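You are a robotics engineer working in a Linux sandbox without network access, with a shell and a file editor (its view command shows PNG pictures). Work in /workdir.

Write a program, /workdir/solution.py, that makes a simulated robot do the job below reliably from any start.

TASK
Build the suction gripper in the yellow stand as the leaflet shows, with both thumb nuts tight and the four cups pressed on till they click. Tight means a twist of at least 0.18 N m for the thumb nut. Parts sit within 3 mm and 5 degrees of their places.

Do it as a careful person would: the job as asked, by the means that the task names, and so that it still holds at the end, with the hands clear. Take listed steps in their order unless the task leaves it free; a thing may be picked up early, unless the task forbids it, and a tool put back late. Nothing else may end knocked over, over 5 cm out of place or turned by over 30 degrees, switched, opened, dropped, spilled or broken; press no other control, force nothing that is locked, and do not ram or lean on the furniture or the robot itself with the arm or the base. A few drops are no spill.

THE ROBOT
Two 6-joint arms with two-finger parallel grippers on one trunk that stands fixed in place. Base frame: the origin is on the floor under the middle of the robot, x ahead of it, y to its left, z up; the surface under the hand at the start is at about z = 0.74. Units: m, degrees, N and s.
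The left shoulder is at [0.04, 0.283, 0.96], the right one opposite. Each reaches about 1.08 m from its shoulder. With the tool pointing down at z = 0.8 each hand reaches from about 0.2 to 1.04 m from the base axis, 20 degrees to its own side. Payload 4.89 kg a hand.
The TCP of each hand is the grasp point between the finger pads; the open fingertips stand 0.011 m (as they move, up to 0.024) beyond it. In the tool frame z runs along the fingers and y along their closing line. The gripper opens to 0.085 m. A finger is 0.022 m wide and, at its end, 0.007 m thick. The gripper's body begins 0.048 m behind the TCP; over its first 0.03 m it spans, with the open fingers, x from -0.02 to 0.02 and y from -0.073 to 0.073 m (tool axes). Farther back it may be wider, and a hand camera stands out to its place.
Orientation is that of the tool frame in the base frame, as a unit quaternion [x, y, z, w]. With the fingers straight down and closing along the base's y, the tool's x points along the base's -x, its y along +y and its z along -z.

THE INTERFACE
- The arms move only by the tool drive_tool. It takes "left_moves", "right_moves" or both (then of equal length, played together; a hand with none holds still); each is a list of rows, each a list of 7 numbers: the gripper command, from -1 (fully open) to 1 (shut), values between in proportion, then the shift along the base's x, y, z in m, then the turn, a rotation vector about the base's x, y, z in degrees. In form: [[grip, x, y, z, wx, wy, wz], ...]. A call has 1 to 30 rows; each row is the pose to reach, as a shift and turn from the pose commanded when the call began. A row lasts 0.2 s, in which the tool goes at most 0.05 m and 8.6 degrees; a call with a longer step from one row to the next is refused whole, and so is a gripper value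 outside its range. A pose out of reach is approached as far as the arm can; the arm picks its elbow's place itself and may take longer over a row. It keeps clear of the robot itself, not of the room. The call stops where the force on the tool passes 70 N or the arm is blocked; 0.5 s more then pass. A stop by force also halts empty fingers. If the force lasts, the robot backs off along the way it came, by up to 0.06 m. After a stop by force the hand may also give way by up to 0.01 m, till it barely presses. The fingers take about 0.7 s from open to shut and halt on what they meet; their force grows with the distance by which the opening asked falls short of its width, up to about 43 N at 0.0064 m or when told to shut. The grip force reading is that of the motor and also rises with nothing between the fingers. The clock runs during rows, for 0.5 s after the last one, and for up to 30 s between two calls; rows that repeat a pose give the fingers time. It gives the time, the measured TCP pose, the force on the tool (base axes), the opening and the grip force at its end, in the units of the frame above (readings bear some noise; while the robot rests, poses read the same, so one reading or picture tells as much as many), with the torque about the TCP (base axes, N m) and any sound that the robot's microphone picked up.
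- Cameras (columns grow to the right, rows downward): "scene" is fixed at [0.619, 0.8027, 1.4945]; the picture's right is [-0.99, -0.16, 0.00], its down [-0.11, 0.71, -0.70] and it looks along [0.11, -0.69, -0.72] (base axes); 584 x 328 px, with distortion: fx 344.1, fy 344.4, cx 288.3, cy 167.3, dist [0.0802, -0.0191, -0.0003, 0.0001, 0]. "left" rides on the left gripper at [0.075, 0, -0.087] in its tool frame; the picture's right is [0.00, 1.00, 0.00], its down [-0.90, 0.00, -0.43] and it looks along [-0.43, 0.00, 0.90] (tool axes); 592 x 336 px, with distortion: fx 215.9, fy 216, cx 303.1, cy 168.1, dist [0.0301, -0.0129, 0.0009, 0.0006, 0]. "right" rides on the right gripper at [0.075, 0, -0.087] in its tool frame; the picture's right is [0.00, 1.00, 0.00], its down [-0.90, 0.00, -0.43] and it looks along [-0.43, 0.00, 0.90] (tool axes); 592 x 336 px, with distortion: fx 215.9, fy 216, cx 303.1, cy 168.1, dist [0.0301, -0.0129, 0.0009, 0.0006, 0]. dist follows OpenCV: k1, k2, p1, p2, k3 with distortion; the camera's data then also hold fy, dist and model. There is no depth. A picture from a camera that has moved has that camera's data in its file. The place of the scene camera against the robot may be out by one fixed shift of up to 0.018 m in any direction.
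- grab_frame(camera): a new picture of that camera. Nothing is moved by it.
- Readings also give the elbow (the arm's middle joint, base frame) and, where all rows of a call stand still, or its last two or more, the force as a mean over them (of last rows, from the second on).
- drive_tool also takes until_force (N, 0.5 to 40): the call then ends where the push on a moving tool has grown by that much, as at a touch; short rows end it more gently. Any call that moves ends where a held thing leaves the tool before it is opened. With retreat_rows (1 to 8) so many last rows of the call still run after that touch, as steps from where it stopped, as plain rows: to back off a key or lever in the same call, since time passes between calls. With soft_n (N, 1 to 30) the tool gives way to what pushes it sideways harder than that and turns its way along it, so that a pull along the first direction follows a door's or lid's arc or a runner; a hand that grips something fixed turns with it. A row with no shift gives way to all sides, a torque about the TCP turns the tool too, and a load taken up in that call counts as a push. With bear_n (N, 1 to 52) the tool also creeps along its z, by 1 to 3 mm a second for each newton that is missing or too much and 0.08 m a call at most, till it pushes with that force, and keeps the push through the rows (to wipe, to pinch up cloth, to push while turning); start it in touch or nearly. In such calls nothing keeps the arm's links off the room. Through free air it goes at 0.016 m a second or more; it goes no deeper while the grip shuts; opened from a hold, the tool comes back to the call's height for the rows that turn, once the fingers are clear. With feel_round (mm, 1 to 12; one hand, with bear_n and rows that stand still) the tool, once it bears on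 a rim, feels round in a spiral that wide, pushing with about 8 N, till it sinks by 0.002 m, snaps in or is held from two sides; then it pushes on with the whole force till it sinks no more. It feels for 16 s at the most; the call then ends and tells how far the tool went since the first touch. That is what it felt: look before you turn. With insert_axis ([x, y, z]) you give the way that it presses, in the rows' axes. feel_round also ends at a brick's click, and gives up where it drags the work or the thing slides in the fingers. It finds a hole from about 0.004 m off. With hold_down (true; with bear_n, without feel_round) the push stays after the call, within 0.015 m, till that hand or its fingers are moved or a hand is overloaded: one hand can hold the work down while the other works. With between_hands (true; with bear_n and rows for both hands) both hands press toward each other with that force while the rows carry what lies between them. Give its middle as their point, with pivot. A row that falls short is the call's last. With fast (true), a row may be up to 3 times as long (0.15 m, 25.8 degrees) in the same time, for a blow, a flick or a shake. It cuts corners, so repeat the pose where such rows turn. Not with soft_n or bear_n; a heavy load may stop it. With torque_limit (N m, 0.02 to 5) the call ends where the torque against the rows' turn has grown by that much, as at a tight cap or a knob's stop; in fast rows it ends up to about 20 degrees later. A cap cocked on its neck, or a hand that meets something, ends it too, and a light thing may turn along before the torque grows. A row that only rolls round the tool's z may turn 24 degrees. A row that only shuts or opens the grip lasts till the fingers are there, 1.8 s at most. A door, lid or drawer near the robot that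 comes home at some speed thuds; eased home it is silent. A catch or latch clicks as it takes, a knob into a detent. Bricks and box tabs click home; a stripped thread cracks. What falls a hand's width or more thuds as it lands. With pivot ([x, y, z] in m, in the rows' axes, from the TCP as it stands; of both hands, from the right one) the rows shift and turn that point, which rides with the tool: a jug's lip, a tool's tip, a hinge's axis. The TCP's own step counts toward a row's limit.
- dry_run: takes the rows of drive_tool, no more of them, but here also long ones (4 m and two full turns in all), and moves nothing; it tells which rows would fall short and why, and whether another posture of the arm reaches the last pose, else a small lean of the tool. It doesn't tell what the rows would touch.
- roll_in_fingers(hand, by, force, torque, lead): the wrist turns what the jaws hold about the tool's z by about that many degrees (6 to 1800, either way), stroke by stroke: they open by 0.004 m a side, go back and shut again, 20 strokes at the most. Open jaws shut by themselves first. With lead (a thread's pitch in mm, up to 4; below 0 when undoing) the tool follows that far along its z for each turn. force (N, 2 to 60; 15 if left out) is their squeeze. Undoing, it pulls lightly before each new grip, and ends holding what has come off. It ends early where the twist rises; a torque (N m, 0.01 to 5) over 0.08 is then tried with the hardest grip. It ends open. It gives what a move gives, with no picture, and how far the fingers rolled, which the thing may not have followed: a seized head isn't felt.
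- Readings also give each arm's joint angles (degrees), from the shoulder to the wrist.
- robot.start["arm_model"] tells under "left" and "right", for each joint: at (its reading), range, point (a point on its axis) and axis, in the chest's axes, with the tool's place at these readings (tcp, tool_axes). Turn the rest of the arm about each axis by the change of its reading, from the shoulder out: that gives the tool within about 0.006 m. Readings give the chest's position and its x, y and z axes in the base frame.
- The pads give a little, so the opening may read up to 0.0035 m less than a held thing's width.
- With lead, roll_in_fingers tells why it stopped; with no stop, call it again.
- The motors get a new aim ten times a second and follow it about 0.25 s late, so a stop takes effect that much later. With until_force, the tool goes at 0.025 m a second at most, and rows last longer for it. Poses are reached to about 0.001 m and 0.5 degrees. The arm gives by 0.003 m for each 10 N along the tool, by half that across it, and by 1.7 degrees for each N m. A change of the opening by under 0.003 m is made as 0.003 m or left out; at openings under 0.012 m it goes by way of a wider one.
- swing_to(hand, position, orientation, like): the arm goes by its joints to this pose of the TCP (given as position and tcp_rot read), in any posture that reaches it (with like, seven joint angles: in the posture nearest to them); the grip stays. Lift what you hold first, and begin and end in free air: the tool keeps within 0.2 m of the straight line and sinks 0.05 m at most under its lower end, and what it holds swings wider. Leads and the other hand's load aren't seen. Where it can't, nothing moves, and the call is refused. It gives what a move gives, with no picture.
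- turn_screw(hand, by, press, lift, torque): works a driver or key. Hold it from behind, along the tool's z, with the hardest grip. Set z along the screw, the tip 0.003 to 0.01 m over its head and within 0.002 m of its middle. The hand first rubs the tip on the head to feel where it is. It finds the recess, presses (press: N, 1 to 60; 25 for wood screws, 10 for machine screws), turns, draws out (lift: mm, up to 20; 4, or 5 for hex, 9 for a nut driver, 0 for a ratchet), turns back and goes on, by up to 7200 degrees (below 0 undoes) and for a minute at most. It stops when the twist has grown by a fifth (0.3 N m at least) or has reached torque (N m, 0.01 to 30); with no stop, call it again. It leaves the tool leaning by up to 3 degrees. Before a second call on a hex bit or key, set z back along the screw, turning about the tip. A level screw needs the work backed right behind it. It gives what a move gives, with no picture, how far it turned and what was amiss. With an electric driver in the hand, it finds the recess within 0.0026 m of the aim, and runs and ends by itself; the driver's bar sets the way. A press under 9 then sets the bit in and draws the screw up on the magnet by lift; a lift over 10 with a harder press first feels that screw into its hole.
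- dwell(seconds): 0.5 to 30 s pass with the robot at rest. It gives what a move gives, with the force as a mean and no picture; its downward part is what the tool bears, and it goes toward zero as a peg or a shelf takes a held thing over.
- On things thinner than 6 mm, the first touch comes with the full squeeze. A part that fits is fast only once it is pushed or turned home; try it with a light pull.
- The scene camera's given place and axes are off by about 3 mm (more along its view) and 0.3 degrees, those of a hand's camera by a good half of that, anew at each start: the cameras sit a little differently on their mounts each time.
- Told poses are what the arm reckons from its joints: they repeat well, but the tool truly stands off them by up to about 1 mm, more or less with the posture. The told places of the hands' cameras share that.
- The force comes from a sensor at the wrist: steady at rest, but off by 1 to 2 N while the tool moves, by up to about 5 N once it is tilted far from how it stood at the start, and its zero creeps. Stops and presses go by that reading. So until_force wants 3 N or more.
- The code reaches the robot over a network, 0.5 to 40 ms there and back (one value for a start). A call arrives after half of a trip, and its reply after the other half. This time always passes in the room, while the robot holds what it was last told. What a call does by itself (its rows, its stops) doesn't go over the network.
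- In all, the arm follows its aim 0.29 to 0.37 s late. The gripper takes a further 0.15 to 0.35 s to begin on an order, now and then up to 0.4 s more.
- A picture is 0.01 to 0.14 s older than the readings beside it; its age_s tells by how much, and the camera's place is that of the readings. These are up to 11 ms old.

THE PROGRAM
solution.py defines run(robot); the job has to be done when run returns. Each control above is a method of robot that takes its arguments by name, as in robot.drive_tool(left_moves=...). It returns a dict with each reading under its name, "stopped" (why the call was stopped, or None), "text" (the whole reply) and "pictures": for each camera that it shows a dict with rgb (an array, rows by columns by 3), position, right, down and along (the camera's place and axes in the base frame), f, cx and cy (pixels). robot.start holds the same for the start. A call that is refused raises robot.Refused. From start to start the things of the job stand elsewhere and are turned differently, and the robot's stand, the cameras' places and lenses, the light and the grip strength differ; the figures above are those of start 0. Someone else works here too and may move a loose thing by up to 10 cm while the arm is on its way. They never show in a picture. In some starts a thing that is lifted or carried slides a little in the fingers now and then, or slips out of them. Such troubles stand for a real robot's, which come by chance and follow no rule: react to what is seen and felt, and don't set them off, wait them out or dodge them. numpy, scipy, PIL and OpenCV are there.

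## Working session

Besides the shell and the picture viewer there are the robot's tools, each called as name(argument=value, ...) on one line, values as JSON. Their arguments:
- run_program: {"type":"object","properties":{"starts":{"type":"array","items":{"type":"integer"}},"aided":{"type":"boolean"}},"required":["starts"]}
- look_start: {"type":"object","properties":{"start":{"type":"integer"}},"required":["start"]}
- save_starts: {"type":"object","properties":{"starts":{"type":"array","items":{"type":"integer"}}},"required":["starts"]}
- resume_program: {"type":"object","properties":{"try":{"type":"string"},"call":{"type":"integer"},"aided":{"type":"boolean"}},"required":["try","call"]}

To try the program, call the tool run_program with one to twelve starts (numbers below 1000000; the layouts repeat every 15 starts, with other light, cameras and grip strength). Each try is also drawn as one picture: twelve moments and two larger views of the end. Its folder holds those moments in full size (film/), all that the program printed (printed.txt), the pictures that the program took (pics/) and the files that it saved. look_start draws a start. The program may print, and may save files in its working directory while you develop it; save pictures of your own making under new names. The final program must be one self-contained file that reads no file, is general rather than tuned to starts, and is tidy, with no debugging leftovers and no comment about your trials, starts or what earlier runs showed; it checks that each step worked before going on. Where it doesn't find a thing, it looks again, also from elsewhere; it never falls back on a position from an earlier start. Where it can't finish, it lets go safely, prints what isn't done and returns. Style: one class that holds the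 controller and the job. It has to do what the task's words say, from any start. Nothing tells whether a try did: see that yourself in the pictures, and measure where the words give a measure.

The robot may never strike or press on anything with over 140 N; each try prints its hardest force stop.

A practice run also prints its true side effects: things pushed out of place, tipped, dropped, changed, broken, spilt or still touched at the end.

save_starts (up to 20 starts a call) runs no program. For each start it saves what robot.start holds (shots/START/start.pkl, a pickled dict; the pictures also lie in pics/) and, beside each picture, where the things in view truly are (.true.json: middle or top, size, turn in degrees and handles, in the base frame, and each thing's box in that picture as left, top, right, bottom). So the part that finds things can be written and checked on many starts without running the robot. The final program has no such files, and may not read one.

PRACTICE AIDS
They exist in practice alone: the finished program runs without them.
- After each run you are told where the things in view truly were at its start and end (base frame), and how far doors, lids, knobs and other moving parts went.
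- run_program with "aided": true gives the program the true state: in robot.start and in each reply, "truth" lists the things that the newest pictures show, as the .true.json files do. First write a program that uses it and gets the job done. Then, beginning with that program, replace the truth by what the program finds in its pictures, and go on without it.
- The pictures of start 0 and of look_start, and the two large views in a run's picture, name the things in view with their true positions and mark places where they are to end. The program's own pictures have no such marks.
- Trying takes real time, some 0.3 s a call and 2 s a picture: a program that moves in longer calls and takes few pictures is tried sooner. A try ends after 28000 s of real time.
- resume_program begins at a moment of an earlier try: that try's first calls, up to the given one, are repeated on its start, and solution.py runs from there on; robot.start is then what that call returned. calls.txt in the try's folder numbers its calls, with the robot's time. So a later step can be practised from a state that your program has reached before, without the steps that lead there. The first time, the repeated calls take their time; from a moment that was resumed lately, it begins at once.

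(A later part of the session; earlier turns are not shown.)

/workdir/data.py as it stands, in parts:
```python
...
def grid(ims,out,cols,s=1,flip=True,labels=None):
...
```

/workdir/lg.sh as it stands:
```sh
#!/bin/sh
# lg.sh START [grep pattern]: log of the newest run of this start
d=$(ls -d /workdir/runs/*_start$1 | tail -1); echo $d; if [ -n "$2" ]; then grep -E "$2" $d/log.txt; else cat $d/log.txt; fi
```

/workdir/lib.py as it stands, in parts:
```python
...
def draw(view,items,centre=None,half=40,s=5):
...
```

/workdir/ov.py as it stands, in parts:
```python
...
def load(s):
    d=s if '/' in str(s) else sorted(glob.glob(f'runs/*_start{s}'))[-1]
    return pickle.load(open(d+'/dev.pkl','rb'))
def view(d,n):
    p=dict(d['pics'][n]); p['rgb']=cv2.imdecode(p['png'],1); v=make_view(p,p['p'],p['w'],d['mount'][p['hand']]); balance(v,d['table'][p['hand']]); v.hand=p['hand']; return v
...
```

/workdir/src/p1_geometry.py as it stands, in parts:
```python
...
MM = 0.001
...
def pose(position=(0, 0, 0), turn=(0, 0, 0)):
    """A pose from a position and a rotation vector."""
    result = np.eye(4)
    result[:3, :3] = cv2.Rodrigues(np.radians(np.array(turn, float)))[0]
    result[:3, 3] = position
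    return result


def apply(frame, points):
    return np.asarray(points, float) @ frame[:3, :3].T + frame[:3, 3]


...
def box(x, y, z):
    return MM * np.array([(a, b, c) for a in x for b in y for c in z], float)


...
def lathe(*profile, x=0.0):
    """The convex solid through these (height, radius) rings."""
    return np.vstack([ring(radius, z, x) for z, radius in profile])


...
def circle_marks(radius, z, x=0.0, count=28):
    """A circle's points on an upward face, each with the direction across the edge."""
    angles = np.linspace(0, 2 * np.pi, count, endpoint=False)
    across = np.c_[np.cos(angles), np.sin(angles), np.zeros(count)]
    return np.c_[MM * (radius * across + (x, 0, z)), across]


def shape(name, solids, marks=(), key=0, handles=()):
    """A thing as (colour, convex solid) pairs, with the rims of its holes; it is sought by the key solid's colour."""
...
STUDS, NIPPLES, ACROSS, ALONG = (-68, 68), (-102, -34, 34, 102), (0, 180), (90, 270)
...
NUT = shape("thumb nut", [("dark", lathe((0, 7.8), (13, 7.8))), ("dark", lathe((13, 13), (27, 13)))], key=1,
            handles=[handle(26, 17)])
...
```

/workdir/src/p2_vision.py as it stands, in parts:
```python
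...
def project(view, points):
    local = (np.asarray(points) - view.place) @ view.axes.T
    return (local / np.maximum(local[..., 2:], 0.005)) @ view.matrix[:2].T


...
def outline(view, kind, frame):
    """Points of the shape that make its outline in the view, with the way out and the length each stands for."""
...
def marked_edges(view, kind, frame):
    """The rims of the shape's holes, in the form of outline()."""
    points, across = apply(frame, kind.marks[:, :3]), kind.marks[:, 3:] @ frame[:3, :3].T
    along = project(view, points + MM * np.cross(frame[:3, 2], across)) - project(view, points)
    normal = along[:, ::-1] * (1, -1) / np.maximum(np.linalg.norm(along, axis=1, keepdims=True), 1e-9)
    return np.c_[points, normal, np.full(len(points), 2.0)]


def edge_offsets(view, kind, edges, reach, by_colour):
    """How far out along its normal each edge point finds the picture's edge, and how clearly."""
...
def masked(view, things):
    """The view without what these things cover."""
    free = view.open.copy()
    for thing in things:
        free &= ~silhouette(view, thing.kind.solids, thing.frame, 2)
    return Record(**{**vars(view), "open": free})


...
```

View /workdir/pics/a.png

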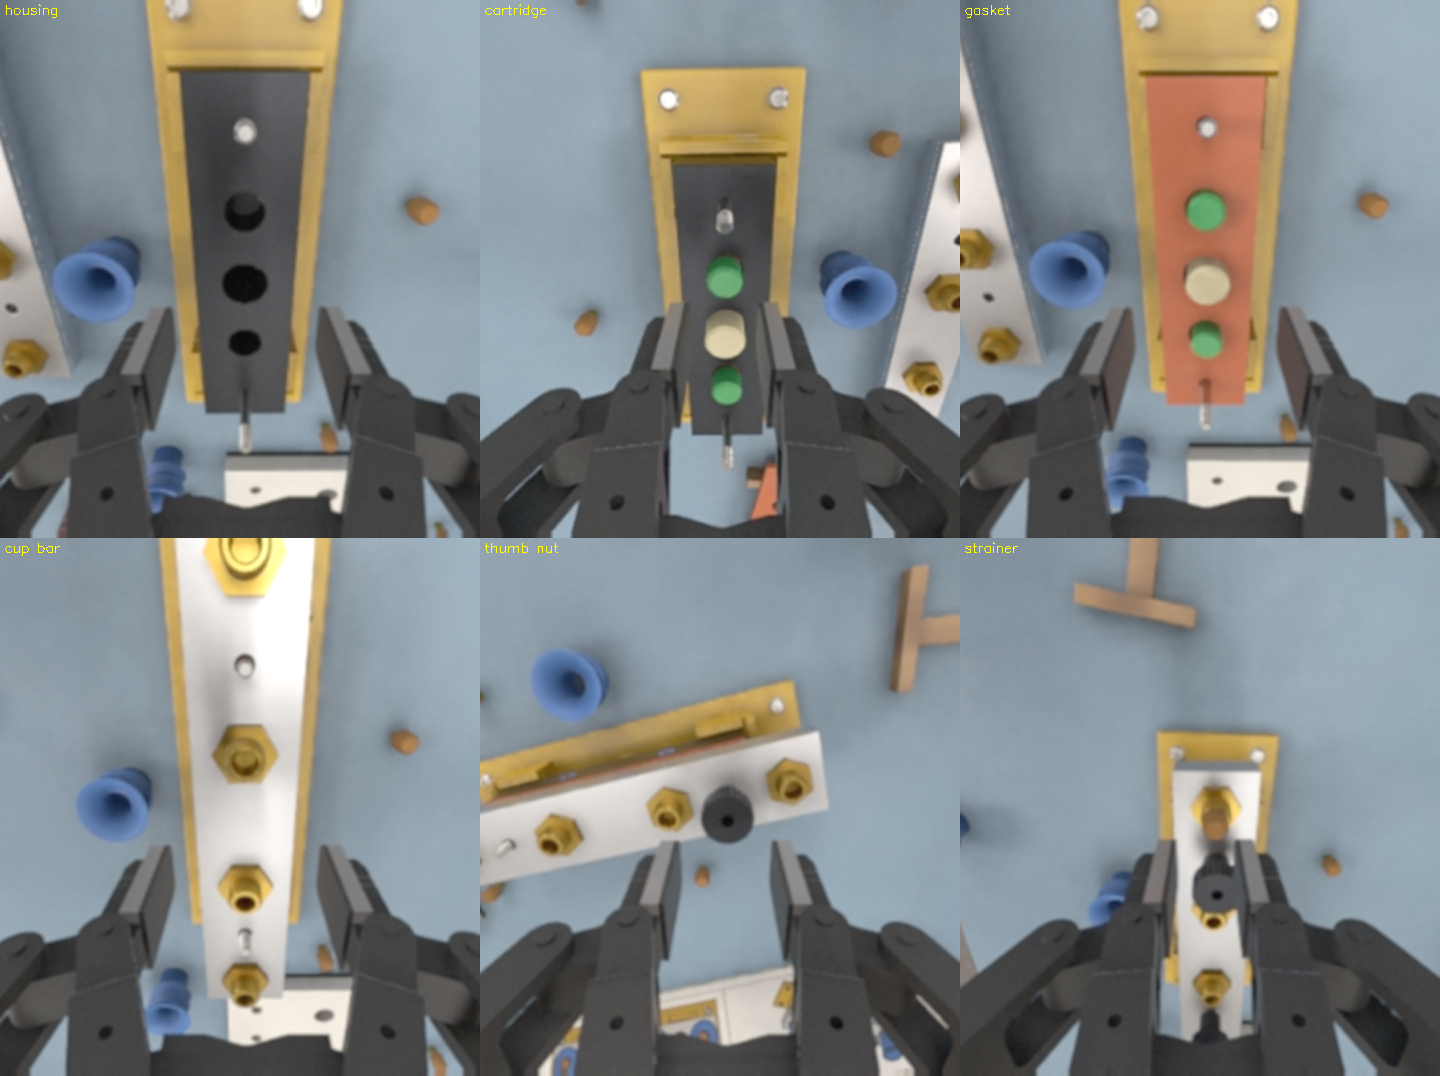

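```bash
cd /workdir; cat t22.py; cat t21.py | head -30; tail -32 runs/015_start2/printed.txt | cut -c1-200
```

```text
from t21 import *
from scipy.optimize import least_squares
np.set_printoptions(suppress=True,precision=2,linewidth=200)
M={'silencer':(lambda p:shape('s',[('cream',lathe((0,p[0]-p[2]),(p[2],p[0]),(p[1]-p[3],p[0]),(p[1],p[0]-p[3])))]),[10,39,1.5,1]),
 'cartridge':(lambda p:shape('c',[('dull',lathe((0,p[4]-p[2]),(p[2],p[4]),(24,p[4]))),('green',lathe((24,p[0]),(p[1]-p[3],p[0]),(p[1],p[0]-p[3])))],key=1),[8,39,2,1,8]),
 'thumb nut':(lambda p:shape('n',[('dark',lathe((0,p[4]-p[2]),(p[2],p[4]),(13,p[4]))),('dark',lathe((p[5],p[0]-p[3]),(p[5]+p[3],p[0]),(p[1]-p[3],p[0]),(p[1],p[0]-p[3])))],key=1),[13,27,1,1,7.8,13]),
 'strainer':(lambda p:shape('t',[('yellow',lathe((0,p[4]-p[2]),(p[2],p[4]),(8,p[4]))),('bronze',lathe((p[5],p[0]),(p[1]-p[3],p[0]),(p[1],p[0]-p[3])))],key=1),[6.5,21,1,1.5,3.8,8]),
 'cup':(lambda p:shape('u',[("blue", lathe((0, p[2]), (12, 13))), ("blue", lathe((12, 13), (p[4], p[3]), (21, 13))),("blue", lathe((21, 13), (p[5], p[3]), (31, 13))), ("blue", lathe((31, 13), (p[1]-0.5, p[0]),(p[1], p[0])))],key=2),[20,39.5,13,17.5,16,25.5])}
def sd(v,k,f,uv):
    out=[]
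    for s in k.solids:
        h=cv2.convexHull(np.float32(project(v,apply(f,s))),returnPoints=False).ravel(); P=project(v,apply(f,s))[h]; e=np.roll(P,-1,0)-P
        n=e[:,::-1]*(1,-1)/np.maximum(np.linalg.norm(e,axis=1),1e-9)[:,None]; out.append((uv@n.T-(n*P).sum(1)).max(1))
    return np.min(out,0)
ims=[]
for name,(mk,p0) in M.items():
  for s in (4,5):
    d=load(s); S=[x for x in d['shots'] if x['kind']==name]; V=[view(d,x['n']) for x in S]; p=np.array(p0,float)
    f=fit(V,mk(p),S[0]['frame'],freedom((5,5,0)))
    if likeness(V,mk(p),f)<0.15: continue
    for it in range(2):
        k=mk(p); obs=[]
        for v in V:
            e=outline(v,k,f); o,c=edge_offsets(v,k,e,3-it,False); g=c>0.5; obs.append(project(v,e[g,:3])+o[g,None]*e[g,3:5])
        def r(x): k=mk(x[3:]); g=shifted(f,x[:3]*MM*[1,1,0]); return np.r_[np.concatenate([sd(v,k,g,u) for v,u in zip(V,obs)]),(x[3:]-p0)*0.5,x[2]]
        sol=least_squares(r,np.r_[0,0,0,p],loss='soft_l1',f_scale=0.3,diff_step=None,max_nfev=15); p=sol.x[3:]; f=shifted(f,sol.x[:3]*MM*[1,1,0])
    k=mk(p); single=[(inverse(v.tool)[:3,:3]@(fit([v],k,f,freedom((5,5,0)))-f)[:3,3])[:2]*1000 for v in V]
    print(name,s,len(V),p,'res %.2f'%np.median(abs(sol.fun)),'single x',np.array(single)[:,0],'y sd %.2f'%np.array(single)[:,1].std(),'like',np.array([likeness([v],k,f) for v in V]).mean().round(2))
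    if s==4:
      for v in sorted(V,key=lambda v:(v.place[2]-0.75)/np.linalg.norm(v.place-f[:3,3]))[:2]:
        c=middle(k,f); h=k.height*0.7+0.003; im,r_,up,ang=rectified(v,c,h,280)
        for P in outline(v,k,f)[:,:3]:
            ray=np.cross(up,r_); t=((c-v.place)@ray)/((P-v.place)@ray); Q=v.place+t*(P-v.place)-c
            cv2.circle(im,(int((Q@r_/h+1)*140*16),int((1-Q@up/h)*140*16)),18,(255,0,255),-1,cv2.LINE_AA,4)
        ims.append(im)
grid(ims,'pics/a.png',5,flip=False)
W=pickle.load(open('worlds.pkl','rb'))
for s,(th,_,_) in W.items():
    st=[f for n,f in th if n=='stand'][0]
    print(*[(s,n,(apply(inverse(st),f[:3,3])*1000).round(0)) for n,f in th if n in M and np.all(abs(apply(inverse(st),f[:3,3])[:2])<(0.135,0.052))],end=' ')
from ov import *
import re
K={k.name:k for k in KIND.values()}
def rectified(v,c,half=0.026,n=312):
    # the picture as seen on the upright plane through c that faces the camera
    d=c-v.place; d[2]=0; d/=np.linalg.norm(d); r=np.cross(d,UP); a=np.linspace(-half,half,n)
    ray=(c-v.place)/np.linalg.norm(c-v.place); up=np.cross(r,ray)
    P=c+a[None,:,None]*r-a[:,None,None]*up
    im=cv2.remap(v.rgb,np.float32(project(v,P)),None,cv2.INTER_CUBIC)
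    return np.clip(255*(np.maximum(im,0)*np.float32([0.43,0.51,0.57]))**0.6,0,255).astype(np.uint8),r,up,np.degrees(np.arccos(-ray[2]))
if __name__=='__main__':
  ims=[];lab=[]
  for name in ('strainer','thumb nut','cartridge'):
    C=[]
    for s in (2,3,13,0):
        d=load(s); seen=set()
        for n,p in enumerate(d['pics']):
            for nm,f,b in p['things']:
                if nm==name and f is not None and not b and upright(f) and p['w']>0.08:
                    v=np.array(p['position'])-middle(K[name],f); dist=np.linalg.norm(v); key=(tuple(np.round(v,2)))
                    if dist<0.2 and -v@p['along']/dist>0.8 and key not in seen: seen.add(key); C.append((dist+0.25*v[2]/dist,s,n,f))
    for _,s,n,f in sorted(C,key=lambda c:c[0])[:4]:
        v=view(load(s),n); k=K[name]; f=fit([v],k,f,freedom((4,4,0))); c=middle(k,f); h=k.height*0.7
        im,r,up,ang=rectified(v,c,h); 
        for P in outline(v,k,f)[:,:3]:
            ray=np.cross(up,r); t=((c-v.place)@ray)/((P-v.place)@ray); Q=v.place+t*(P-v.place)-c
            cv2.circle(im,(int((Q@r/h+1)*156*16),int((1-Q@up/h)*156*16)),18,(255,0,255),-1,cv2.LINE_AA,4)
        ims.append(im); lab.append('%d %.0fdeg l=%.2f'%(s,ang,likeness([v],k,f)))
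  grid(ims,'pics/a.png',4,flip=False,labels=lab)
Not done: strainer
```

```bash
cd /workdir; cat > v2.py <<'E'
from ov import *
d=load('runs/015_start2'); ims=[];lab=[]
S=[s for s in d['shots'] if s['tag']=='check']
def ortho(v,f,z,xr,yr,s):
    X,Y=np.meshgrid(np.arange(*xr,1/s),np.arange(*yr,1/s)); P=apply(f,np.dstack([X,Y,X*0+z])*MM)
    im=cv2.remap(v.rgb,np.float32(project(v,P)),None,cv2.INTER_CUBIC)
    im=np.clip(255*(np.maximum(im,0)*np.float32([0.43,0.51,0.57]))**0.65,0,255).astype(np.uint8)
    return im
def zoom(v,c,half,s):
    u=project(v,c); im=cv2.warpAffine(v.rgb,np.float32([[s,0,-s*u[0]+half*s],[0,s,-s*u[1]+half*s]]),(2*half*s,2*half*s),flags=cv2.INTER_CUBIC)
    return np.clip(255*(np.maximum(im,0)*np.float32([0.43,0.51,0.57]))**0.65,0,255).astype(np.uint8)
if __name__=='__main__':
  bar=S[5]['frame']; hs=S[0]['frame']
  for i,f,c in ((5,bar,(34,0,25)),(5,bar,(-34,0,25)),(5,bar,(102,0,25)),(5,bar,(-102,0,25)),(6,bar,(68,0,25)),(6,bar,(-68,0,25)),(1,hs,(68,0,40)),(1,hs,(-68,0,40))):
    v=view(d,S[i]['n']); ims.append(zoom(v,apply(f,np.array(c)*MM),36,5))
  grid(ims,'pics/a.png',4,flip=False)
E
python3 v2.py
```

```text
(no output)
```

View /workdir/pics/a.png

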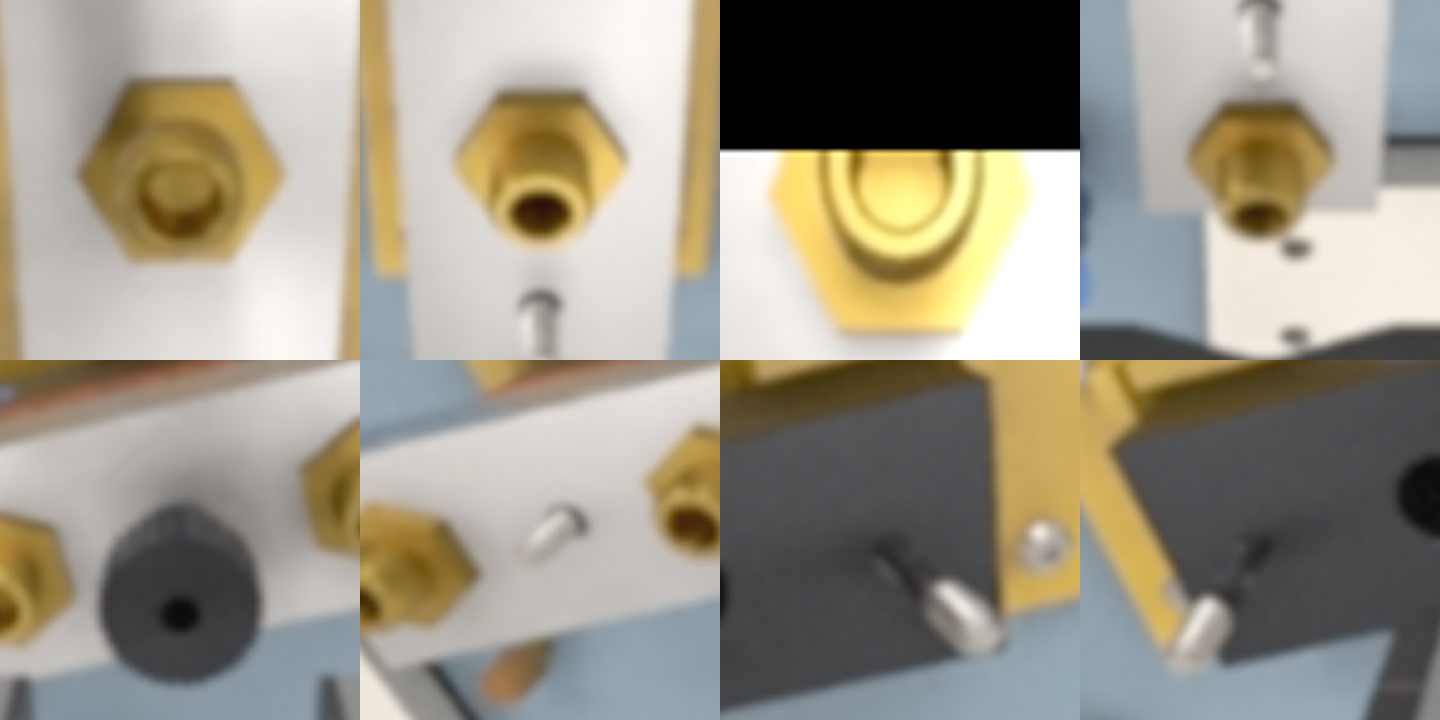

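```bash
cd /workdir; cat > t23.py <<'E'
from ov import *
from scipy.optimize import least_squares
np.set_printoptions(suppress=True,precision=2,linewidth=200)
def sd(v,k,f,uv):
    out=[]
    for s in k.solids:
        h=cv2.convexHull(np.float32(project(v,apply(f,s))),returnPoints=False).ravel(); P=project(v,apply(f,s))[h]; e=np.roll(P,-1,0)-P
        n=e[:,::-1]*(1,-1)/np.maximum(np.linalg.norm(e,axis=1),1e-9)[:,None]; out.append((uv@n.T-(n*P).sum(1)).max(1))
    return np.min(out,0)
def hexagon(af,z0,z1,x):
    a=np.radians(np.arange(30,390,60)); r=af/np.sqrt(3)
    return MM*np.array([(x+r*np.cos(t),r*np.sin(t),z) for t in a for z in (z0,z1)])
def bundle(mk,p0,groups,w=0.5,its=(4,3,2)):
    """groups: [(views, frame)]"""
    p=np.array(p0,float); F=[f for _,f in groups]; n=len(p)
    for it in its:
        k=mk(p); obs=[]
        for (V,_),f in zip(groups,F):
            o_=[]
            for v in V:
                e=outline(v,k,f); o,c=edge_offsets(v,k,e,it,False); g=c>0.3; u=project(v,e[g,:3])+o[g,None]*e[g,3:5]
                m=marked_edges(v,k,f) if len(k.marks) else np.zeros((0,6))
                if len(m): om,cm=edge_offsets(v,k,m,it,False); gm=cm>0.3; um=project(v,m[gm,:3])+om[gm,None]*m[gm,3:5]
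                else: gm=np.zeros(0,bool); um=np.zeros((0,2))
                o_.append((u,gm,um,m[gm,3:5]))
            obs.append(o_)
        def G(x,i): q=x[n+3*i:n+3*i+3]; return F[i]@pose((q[0]*MM,q[1]*MM,0),(0,0,q[2]))
        def r(x):
            k=mk(x[:n]); out=[(x[:n]-p0)*w,x[n:]*0.2]
            for i,((V,_),o_) in enumerate(zip(groups,obs)):
                g=G(x,i)
                for v,(u,gm,um,nm) in zip(V,o_):
                    out.append(sd(v,k,g,u))
                    if len(um): out.append(((um-project(v,apply(g,k.marks[gm,:3])))*nm).sum(1))
            return np.concatenate(out)
        sol=least_squares(r,np.r_[p,np.zeros(3*len(F))],loss='soft_l1',f_scale=0.3,max_nfev=10); p=sol.x[:n]; F=[G(sol.x,i) for i in range(len(F))]
    print(p,'res %.2f'%np.median(abs(sol.fun)),len(sol.fun)); return p,F
def shots(s,cond):
    d=load('runs/015_start%d'%s); S=[x for x in d['shots'] if cond(x)]; return [view(d,x['n']) for x in S],S
if __name__=='__main__':
    nip=lambda p:shape('n',[('yellow',s) for x in np.array([-1.5,-.5,.5,1.5])*p[5] for s in (hexagon(p[0],p[7],p[1],x),lathe((p[1],p[2]),(p[3]-p[4],p[2]),(p[3],p[2]-p[4]),x=x))],[circle_marks(p[6],p[3],x,20) for x in np.array([-1.5,-.5,.5,1.5])*p[5]])
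    groups=[]
    for s in (2,13):
        V,S=shots(s,lambda x:x['tag']=='check' and x['kind'] in('cup bar','thumb nut')); f=S[0]['frame']
        nuts=[Record(kind=NUT,frame=x['frame']) for x in S[1:]]
        groups.append(([masked(v,nuts[:i]) for i,v in enumerate(V)],f))
    V,S=shots(2,lambda x:x['tag'] in('hover','held') and x['kind']=='cup bar'); groups.append((V[:1],S[0]['frame']))
    V,S=shots(13,lambda x:x['tag'] in('hover','held') and x['kind']=='cup bar'); groups.append((V[:1],S[0]['frame']))
    p,F=bundle(nip,[22,22,7.5,33,1,68,4.5,18],groups)
    ims=[draw(v,[(nip(p),f)],apply(f,(x*MM,0,0.025)),36,5) for (V,_),f in zip(groups[:1],F) for v in V[:2] for x in (-34,34)]
    hs=lambda p:shape('h',[('dark',box((-p[0],p[0]),(-p[1],p[1]),(p[2]-0.5,p[2])))]+[('white',lathe((p[3],p[4]),(p[5]-p[6],p[4]),(p[5],p[4]-p[6]),x=x)) for x in STUDS],[circle_marks(p[7],p[2]),circle_marks(p[8],p[2],-p[9]),circle_marks(p[8],p[2],p[9])])
    groups=[]
    for s in (2,13):
        V,S=shots(s,lambda x:x['tag']=='check' and x['kind'] in('housing',)); groups.append((V,S[0]['frame']))
    for s in (2,13,3):
        V,S=shots(s,lambda x:x['tag']=='hover' and x['kind'] in('housing',)); groups.append((V[:1],S[0]['frame']))
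    p,F=bundle(hs,[85,23,40,62,3,74,1,10.3,8.3,34],groups)
    ims+=[draw(V[0],[(hs(p),f)],apply(f,(x*MM,0,0.04)),60,3) for (V,_),f in zip(groups[1:3],F[1:3]) for x in (-50,50)]
    grid(ims,'pics/a.png',4,flip=False)
E
time python3 t23.py
```

```text
[23.06 21.56  7.62 32.24  3.84 67.88  4.33 17.9 ] res 0.47 1897
[84.86 22.75 39.78 62.    2.72 73.73  0.81  9.95  7.99 33.98] res 0.30 1465
real	0m3.981s
user	0m6.665s
sys	0m0.287s
```

View /workdir/pics/a.png

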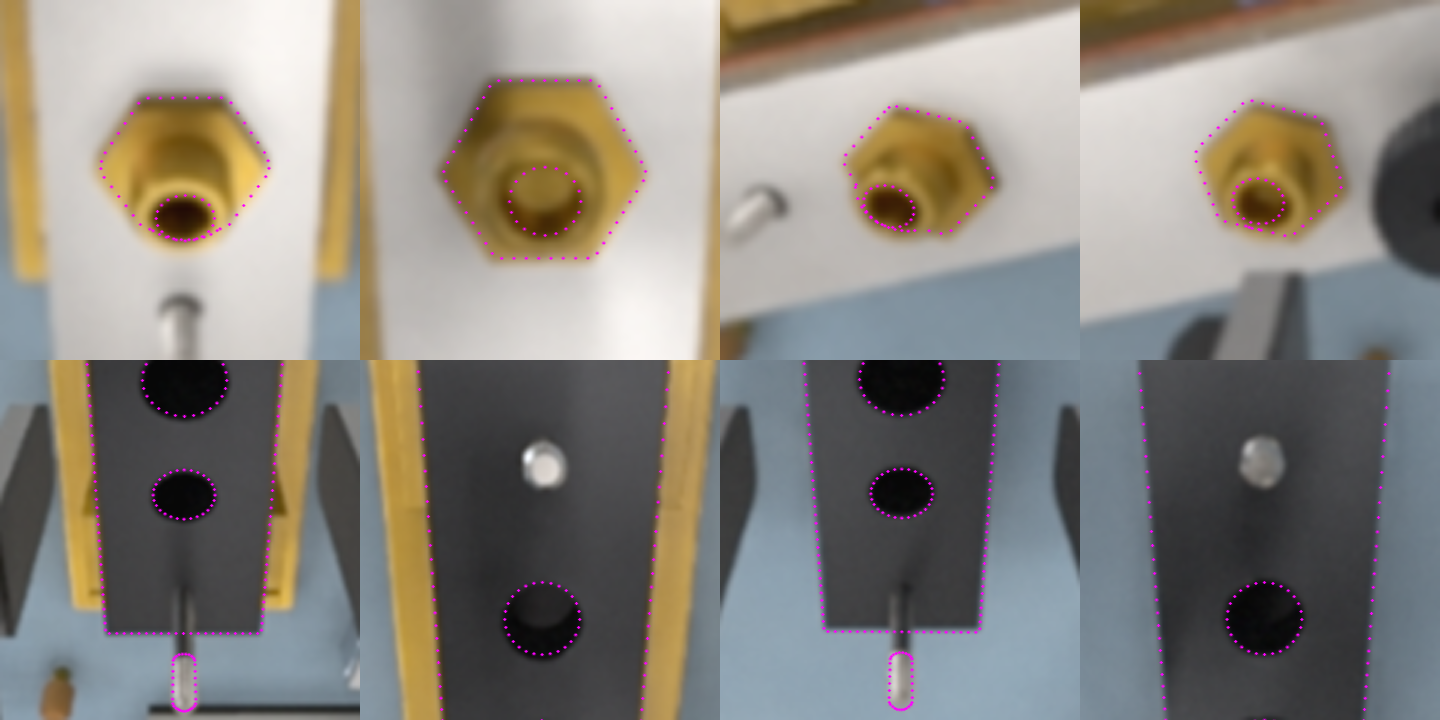

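```bash
cd /workdir; ./lg.sh 2 'pressed|felt|check|PLAN|in hand' | grep -v None | cut -c1-100 | tail -32; python3 - <<'E'
import json
t=json.load(open('/workdir/shots/3/pics/000_scene.true.json')) if __import__('os').path.exists('/workdir/shots/3/pics/000_scene.true.json') else None
print(str(t)[:900])
E
cat > t24.py <<'E'
from t23 import *
groups=[]
for s in (2,13,3,0):
    d=load('runs/015_start%d'%s); S=[x for x in d['shots'] if x['tag']=='host' and x['kind']=='stand'][0]; groups.append(([view(d,S['n']),view(d,S['n']+1)],S['frame']))
st=lambda p:shape('s',[("yellow", box((-p[0], p[0]), (-p[1], p[1]), (p[2], p[3])))]+[("yellow", box(ends, (-p[4], p[4]), (8, p[5]))) for ends in ((-p[6], -p[7]), (p[7], p[6]))],[circle_marks(p[8],p[11],0,14)+(a*p[9]*MM,b*p[10]*MM,0,0,0,0) for a in (1,-1) for b in (1,-1)])
p,F=bundle(st,[125,42,1,8,29,34,91,55,4.5,111,29,10],groups,its=(5,4,3,2))
ims=[draw(v,[(st(p),f)],f[:3,3],150,2.4) for (V,_),f in zip(groups[1:2],F[1:2]) for v in V]
groups=[]
for s in (2,13):
    V,S=shots(s,lambda x:x['tag']=='hover' and x['kind'] in('gasket',)); groups.append((V[:1],S[0]['frame']))
V,S=shots(2,lambda x:x['tag']=='check' and x['kind'] in('gasket',)); groups.append((V[:1],S[0]['frame']))
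g=lambda p:shape('g',[('red',box((-p[0],p[0]),(-p[1],p[1]),(0,p[2])))],[circle_marks(p[3],p[2],x,14) for x in STUDS]+[circle_marks(p[4],p[2],0),circle_marks(p[5],p[2],34),circle_marks(p[5],p[2],-34)])
p,F=bundle(g,[85,23,4,3.5,11,9],groups[:2])
ims+=[draw(V[0],[(g(p),f)],f[:3,3],150,2.4) for (V,_),f in zip(groups[:2],F)]
grid([cv2.resize(i,(720,720)) for i in ims],'pics/a.png',2,flip=False)
E
python3 t24.py
```

```text
  494 check 0.837 [0.000 0.000 -1.3]
  494 PLAN gasket (True left 18.63 [0.809 0.264 0.773 -99.2 0.000] [0.851 0.011 0.812 -90.0 0.000])
  510 in hand 0.623 [-0.366 0.000 2.3] -0.226
  512 in hand 0.526 [0.243 -0.000 3.6] -3.466
  519 pressed [-0.172 -0.127 36.4] (0.400 -0.300 0.900) False
  529 felt [-1.4 -3.2 1.025] (0.500 -0.700 0.800) [-0.001, -0.0029, -0.0353] | chest position: [-0.0
  532 check 0.656 [-1.027 -3.0 0.000]
  532 PLAN cup bar (True left 15.76 [0.713 0.042 0.766 -89.8 0.000] [0.850 0.012 0.822 -90.0 0.000])
  542 in hand 0.619 [0.153 -0.000 0.159] -0.362
  544 in hand 0.642 [0.012 0.000 0.289] -0.153
  548 pressed [0.129 -0.351 29.6] (0.200 0.100 -1.500) False
  554 felt [-0.671 -1.7 -0.100] (0.200 -0.300 -2.100)  [-0.0009, -0.0012, -0.03] | chest position: [
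  556 check 0.307 [-0.745 -1.188 0.000]
  556 PLAN thumb nut (True left 19.9 [0.669 0.272 0.781 -15.0 0.000] [0.850 0.080 0.855 -15.0 0.000]
  568 in hand 0.717 [-3.5 0.000 4.7] 4.312
  576 pressed [0.831 -0.308 11.9] (0.400 -0.400 1.000) False
  581 felt [-1.169 -2.0 4.9] (0.600 -0.200 0.500) -0.0019, -0.0018, -0.0068] | chest position: [-0.0
  614 check 0.338 [0.000 0.000 5.5]
  614 PLAN thumb nut (True right 18.87 [0.724 0.201 0.781 30.0 0.000] [0.851 -0.056 0.855 30.2 0.000
  631 in hand 0.764 [-2.9 -0.000 3.8] 5.770
  639 pressed [0.068 0.215 12.3] (1.200 0.900 0.200) False
  643 felt [-0.332 -2.4 5.8] (1.900 1.600 0.400) 0.0006, -0.0028, -0.0063] | chest position: [-0.0, 
  676 check 0.328 [0.000 0.000 1.078]
  882 PLAN strainer (True left 18.07 [0.765 -0.079 0.774 -45.0 0.000] [0.849 0.113 0.855 -89.9 0.000
  899 in hand 0.380 [-0.677 -0.000 -0.733] 0.685
  907 pressed [0.299 0.333 5.8] (-0.100 -0.300 -0.500) False
  925 felt [-3.8 0.133 -1.9] (7.500 -7.700 7.400)  1.3839] | left joints allow a turn about the tool
  928 check 0.173 [0.000 0.000 0.776]
 1145 PLAN strainer (True right 15.83 [0.915 -0.150 0.776 90.0 10.0] [0.850 0.043 0.857 90.0 10.0])
 1161 in hand 0.411 [-0.080 -0.000 1.054] -2.730
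 1170 pressed [-0.280 0.212 -1.100] (0.100 0.800 0.900) False
 1172 check 0.502 [0.000 0.000 -1.8]
{'time_s': 0.0, 'things': [{'name': 'ejector housing', 'centre': [0.952, 0.283, 0.777], 'size': [0.17, 0.046, 0.074], 'yaw': 92.0, 'tilt': 0, 'foot_top_z': [0.74, 0.814], 'box': [141, 146, 208, 182]}, {'name': 'ejector cartridge', 'centre': [0.778, -0.382, 0.759], 'size': [0.016, 0.016, 0.039], 'yaw': 139.0, 'tilt': 0, 'foot_top_z': [0.74, 0.779], 'box': [420, 155, 431, 165]}, {'name': 'ejector cartridge', 'centre': [0.702, -0.325, 0.759], 'size': [0.016, 0.016, 0.039], 'yaw': -61.0, 'tilt': 0, 'foot_top_z': [0.74, 0.779], 'box': [412, 186, 422, 196]}, {'name': 'silencer', 'centre': [0.77, 0.06, 0.759], 'size': [0.02, 0.02, 0.039], 'yaw': -70.0, 'tilt': 0, 'foot_top_z': [0.74, 0.779], 'box': [267, 199, 275, 210]}, {'name': 'gasket', 'centre': [0.764, 0.305, 0.756], 'size': [0.17, 0.046, 0.004], 'yaw': -84.0, 'tilt': 0, 'foot_top_z': [0.754, 0.758], 'box': [144, 212, 214, 254]}, {'name': 
[124.45  42.11  -1.12   7.69  29.    34.    91.    55.     5.01 111.02  28.44   8.39] res 0.22 1403
[85.24 23.41  3.03  2.54  9.8   7.8 ] res 0.34 576
```

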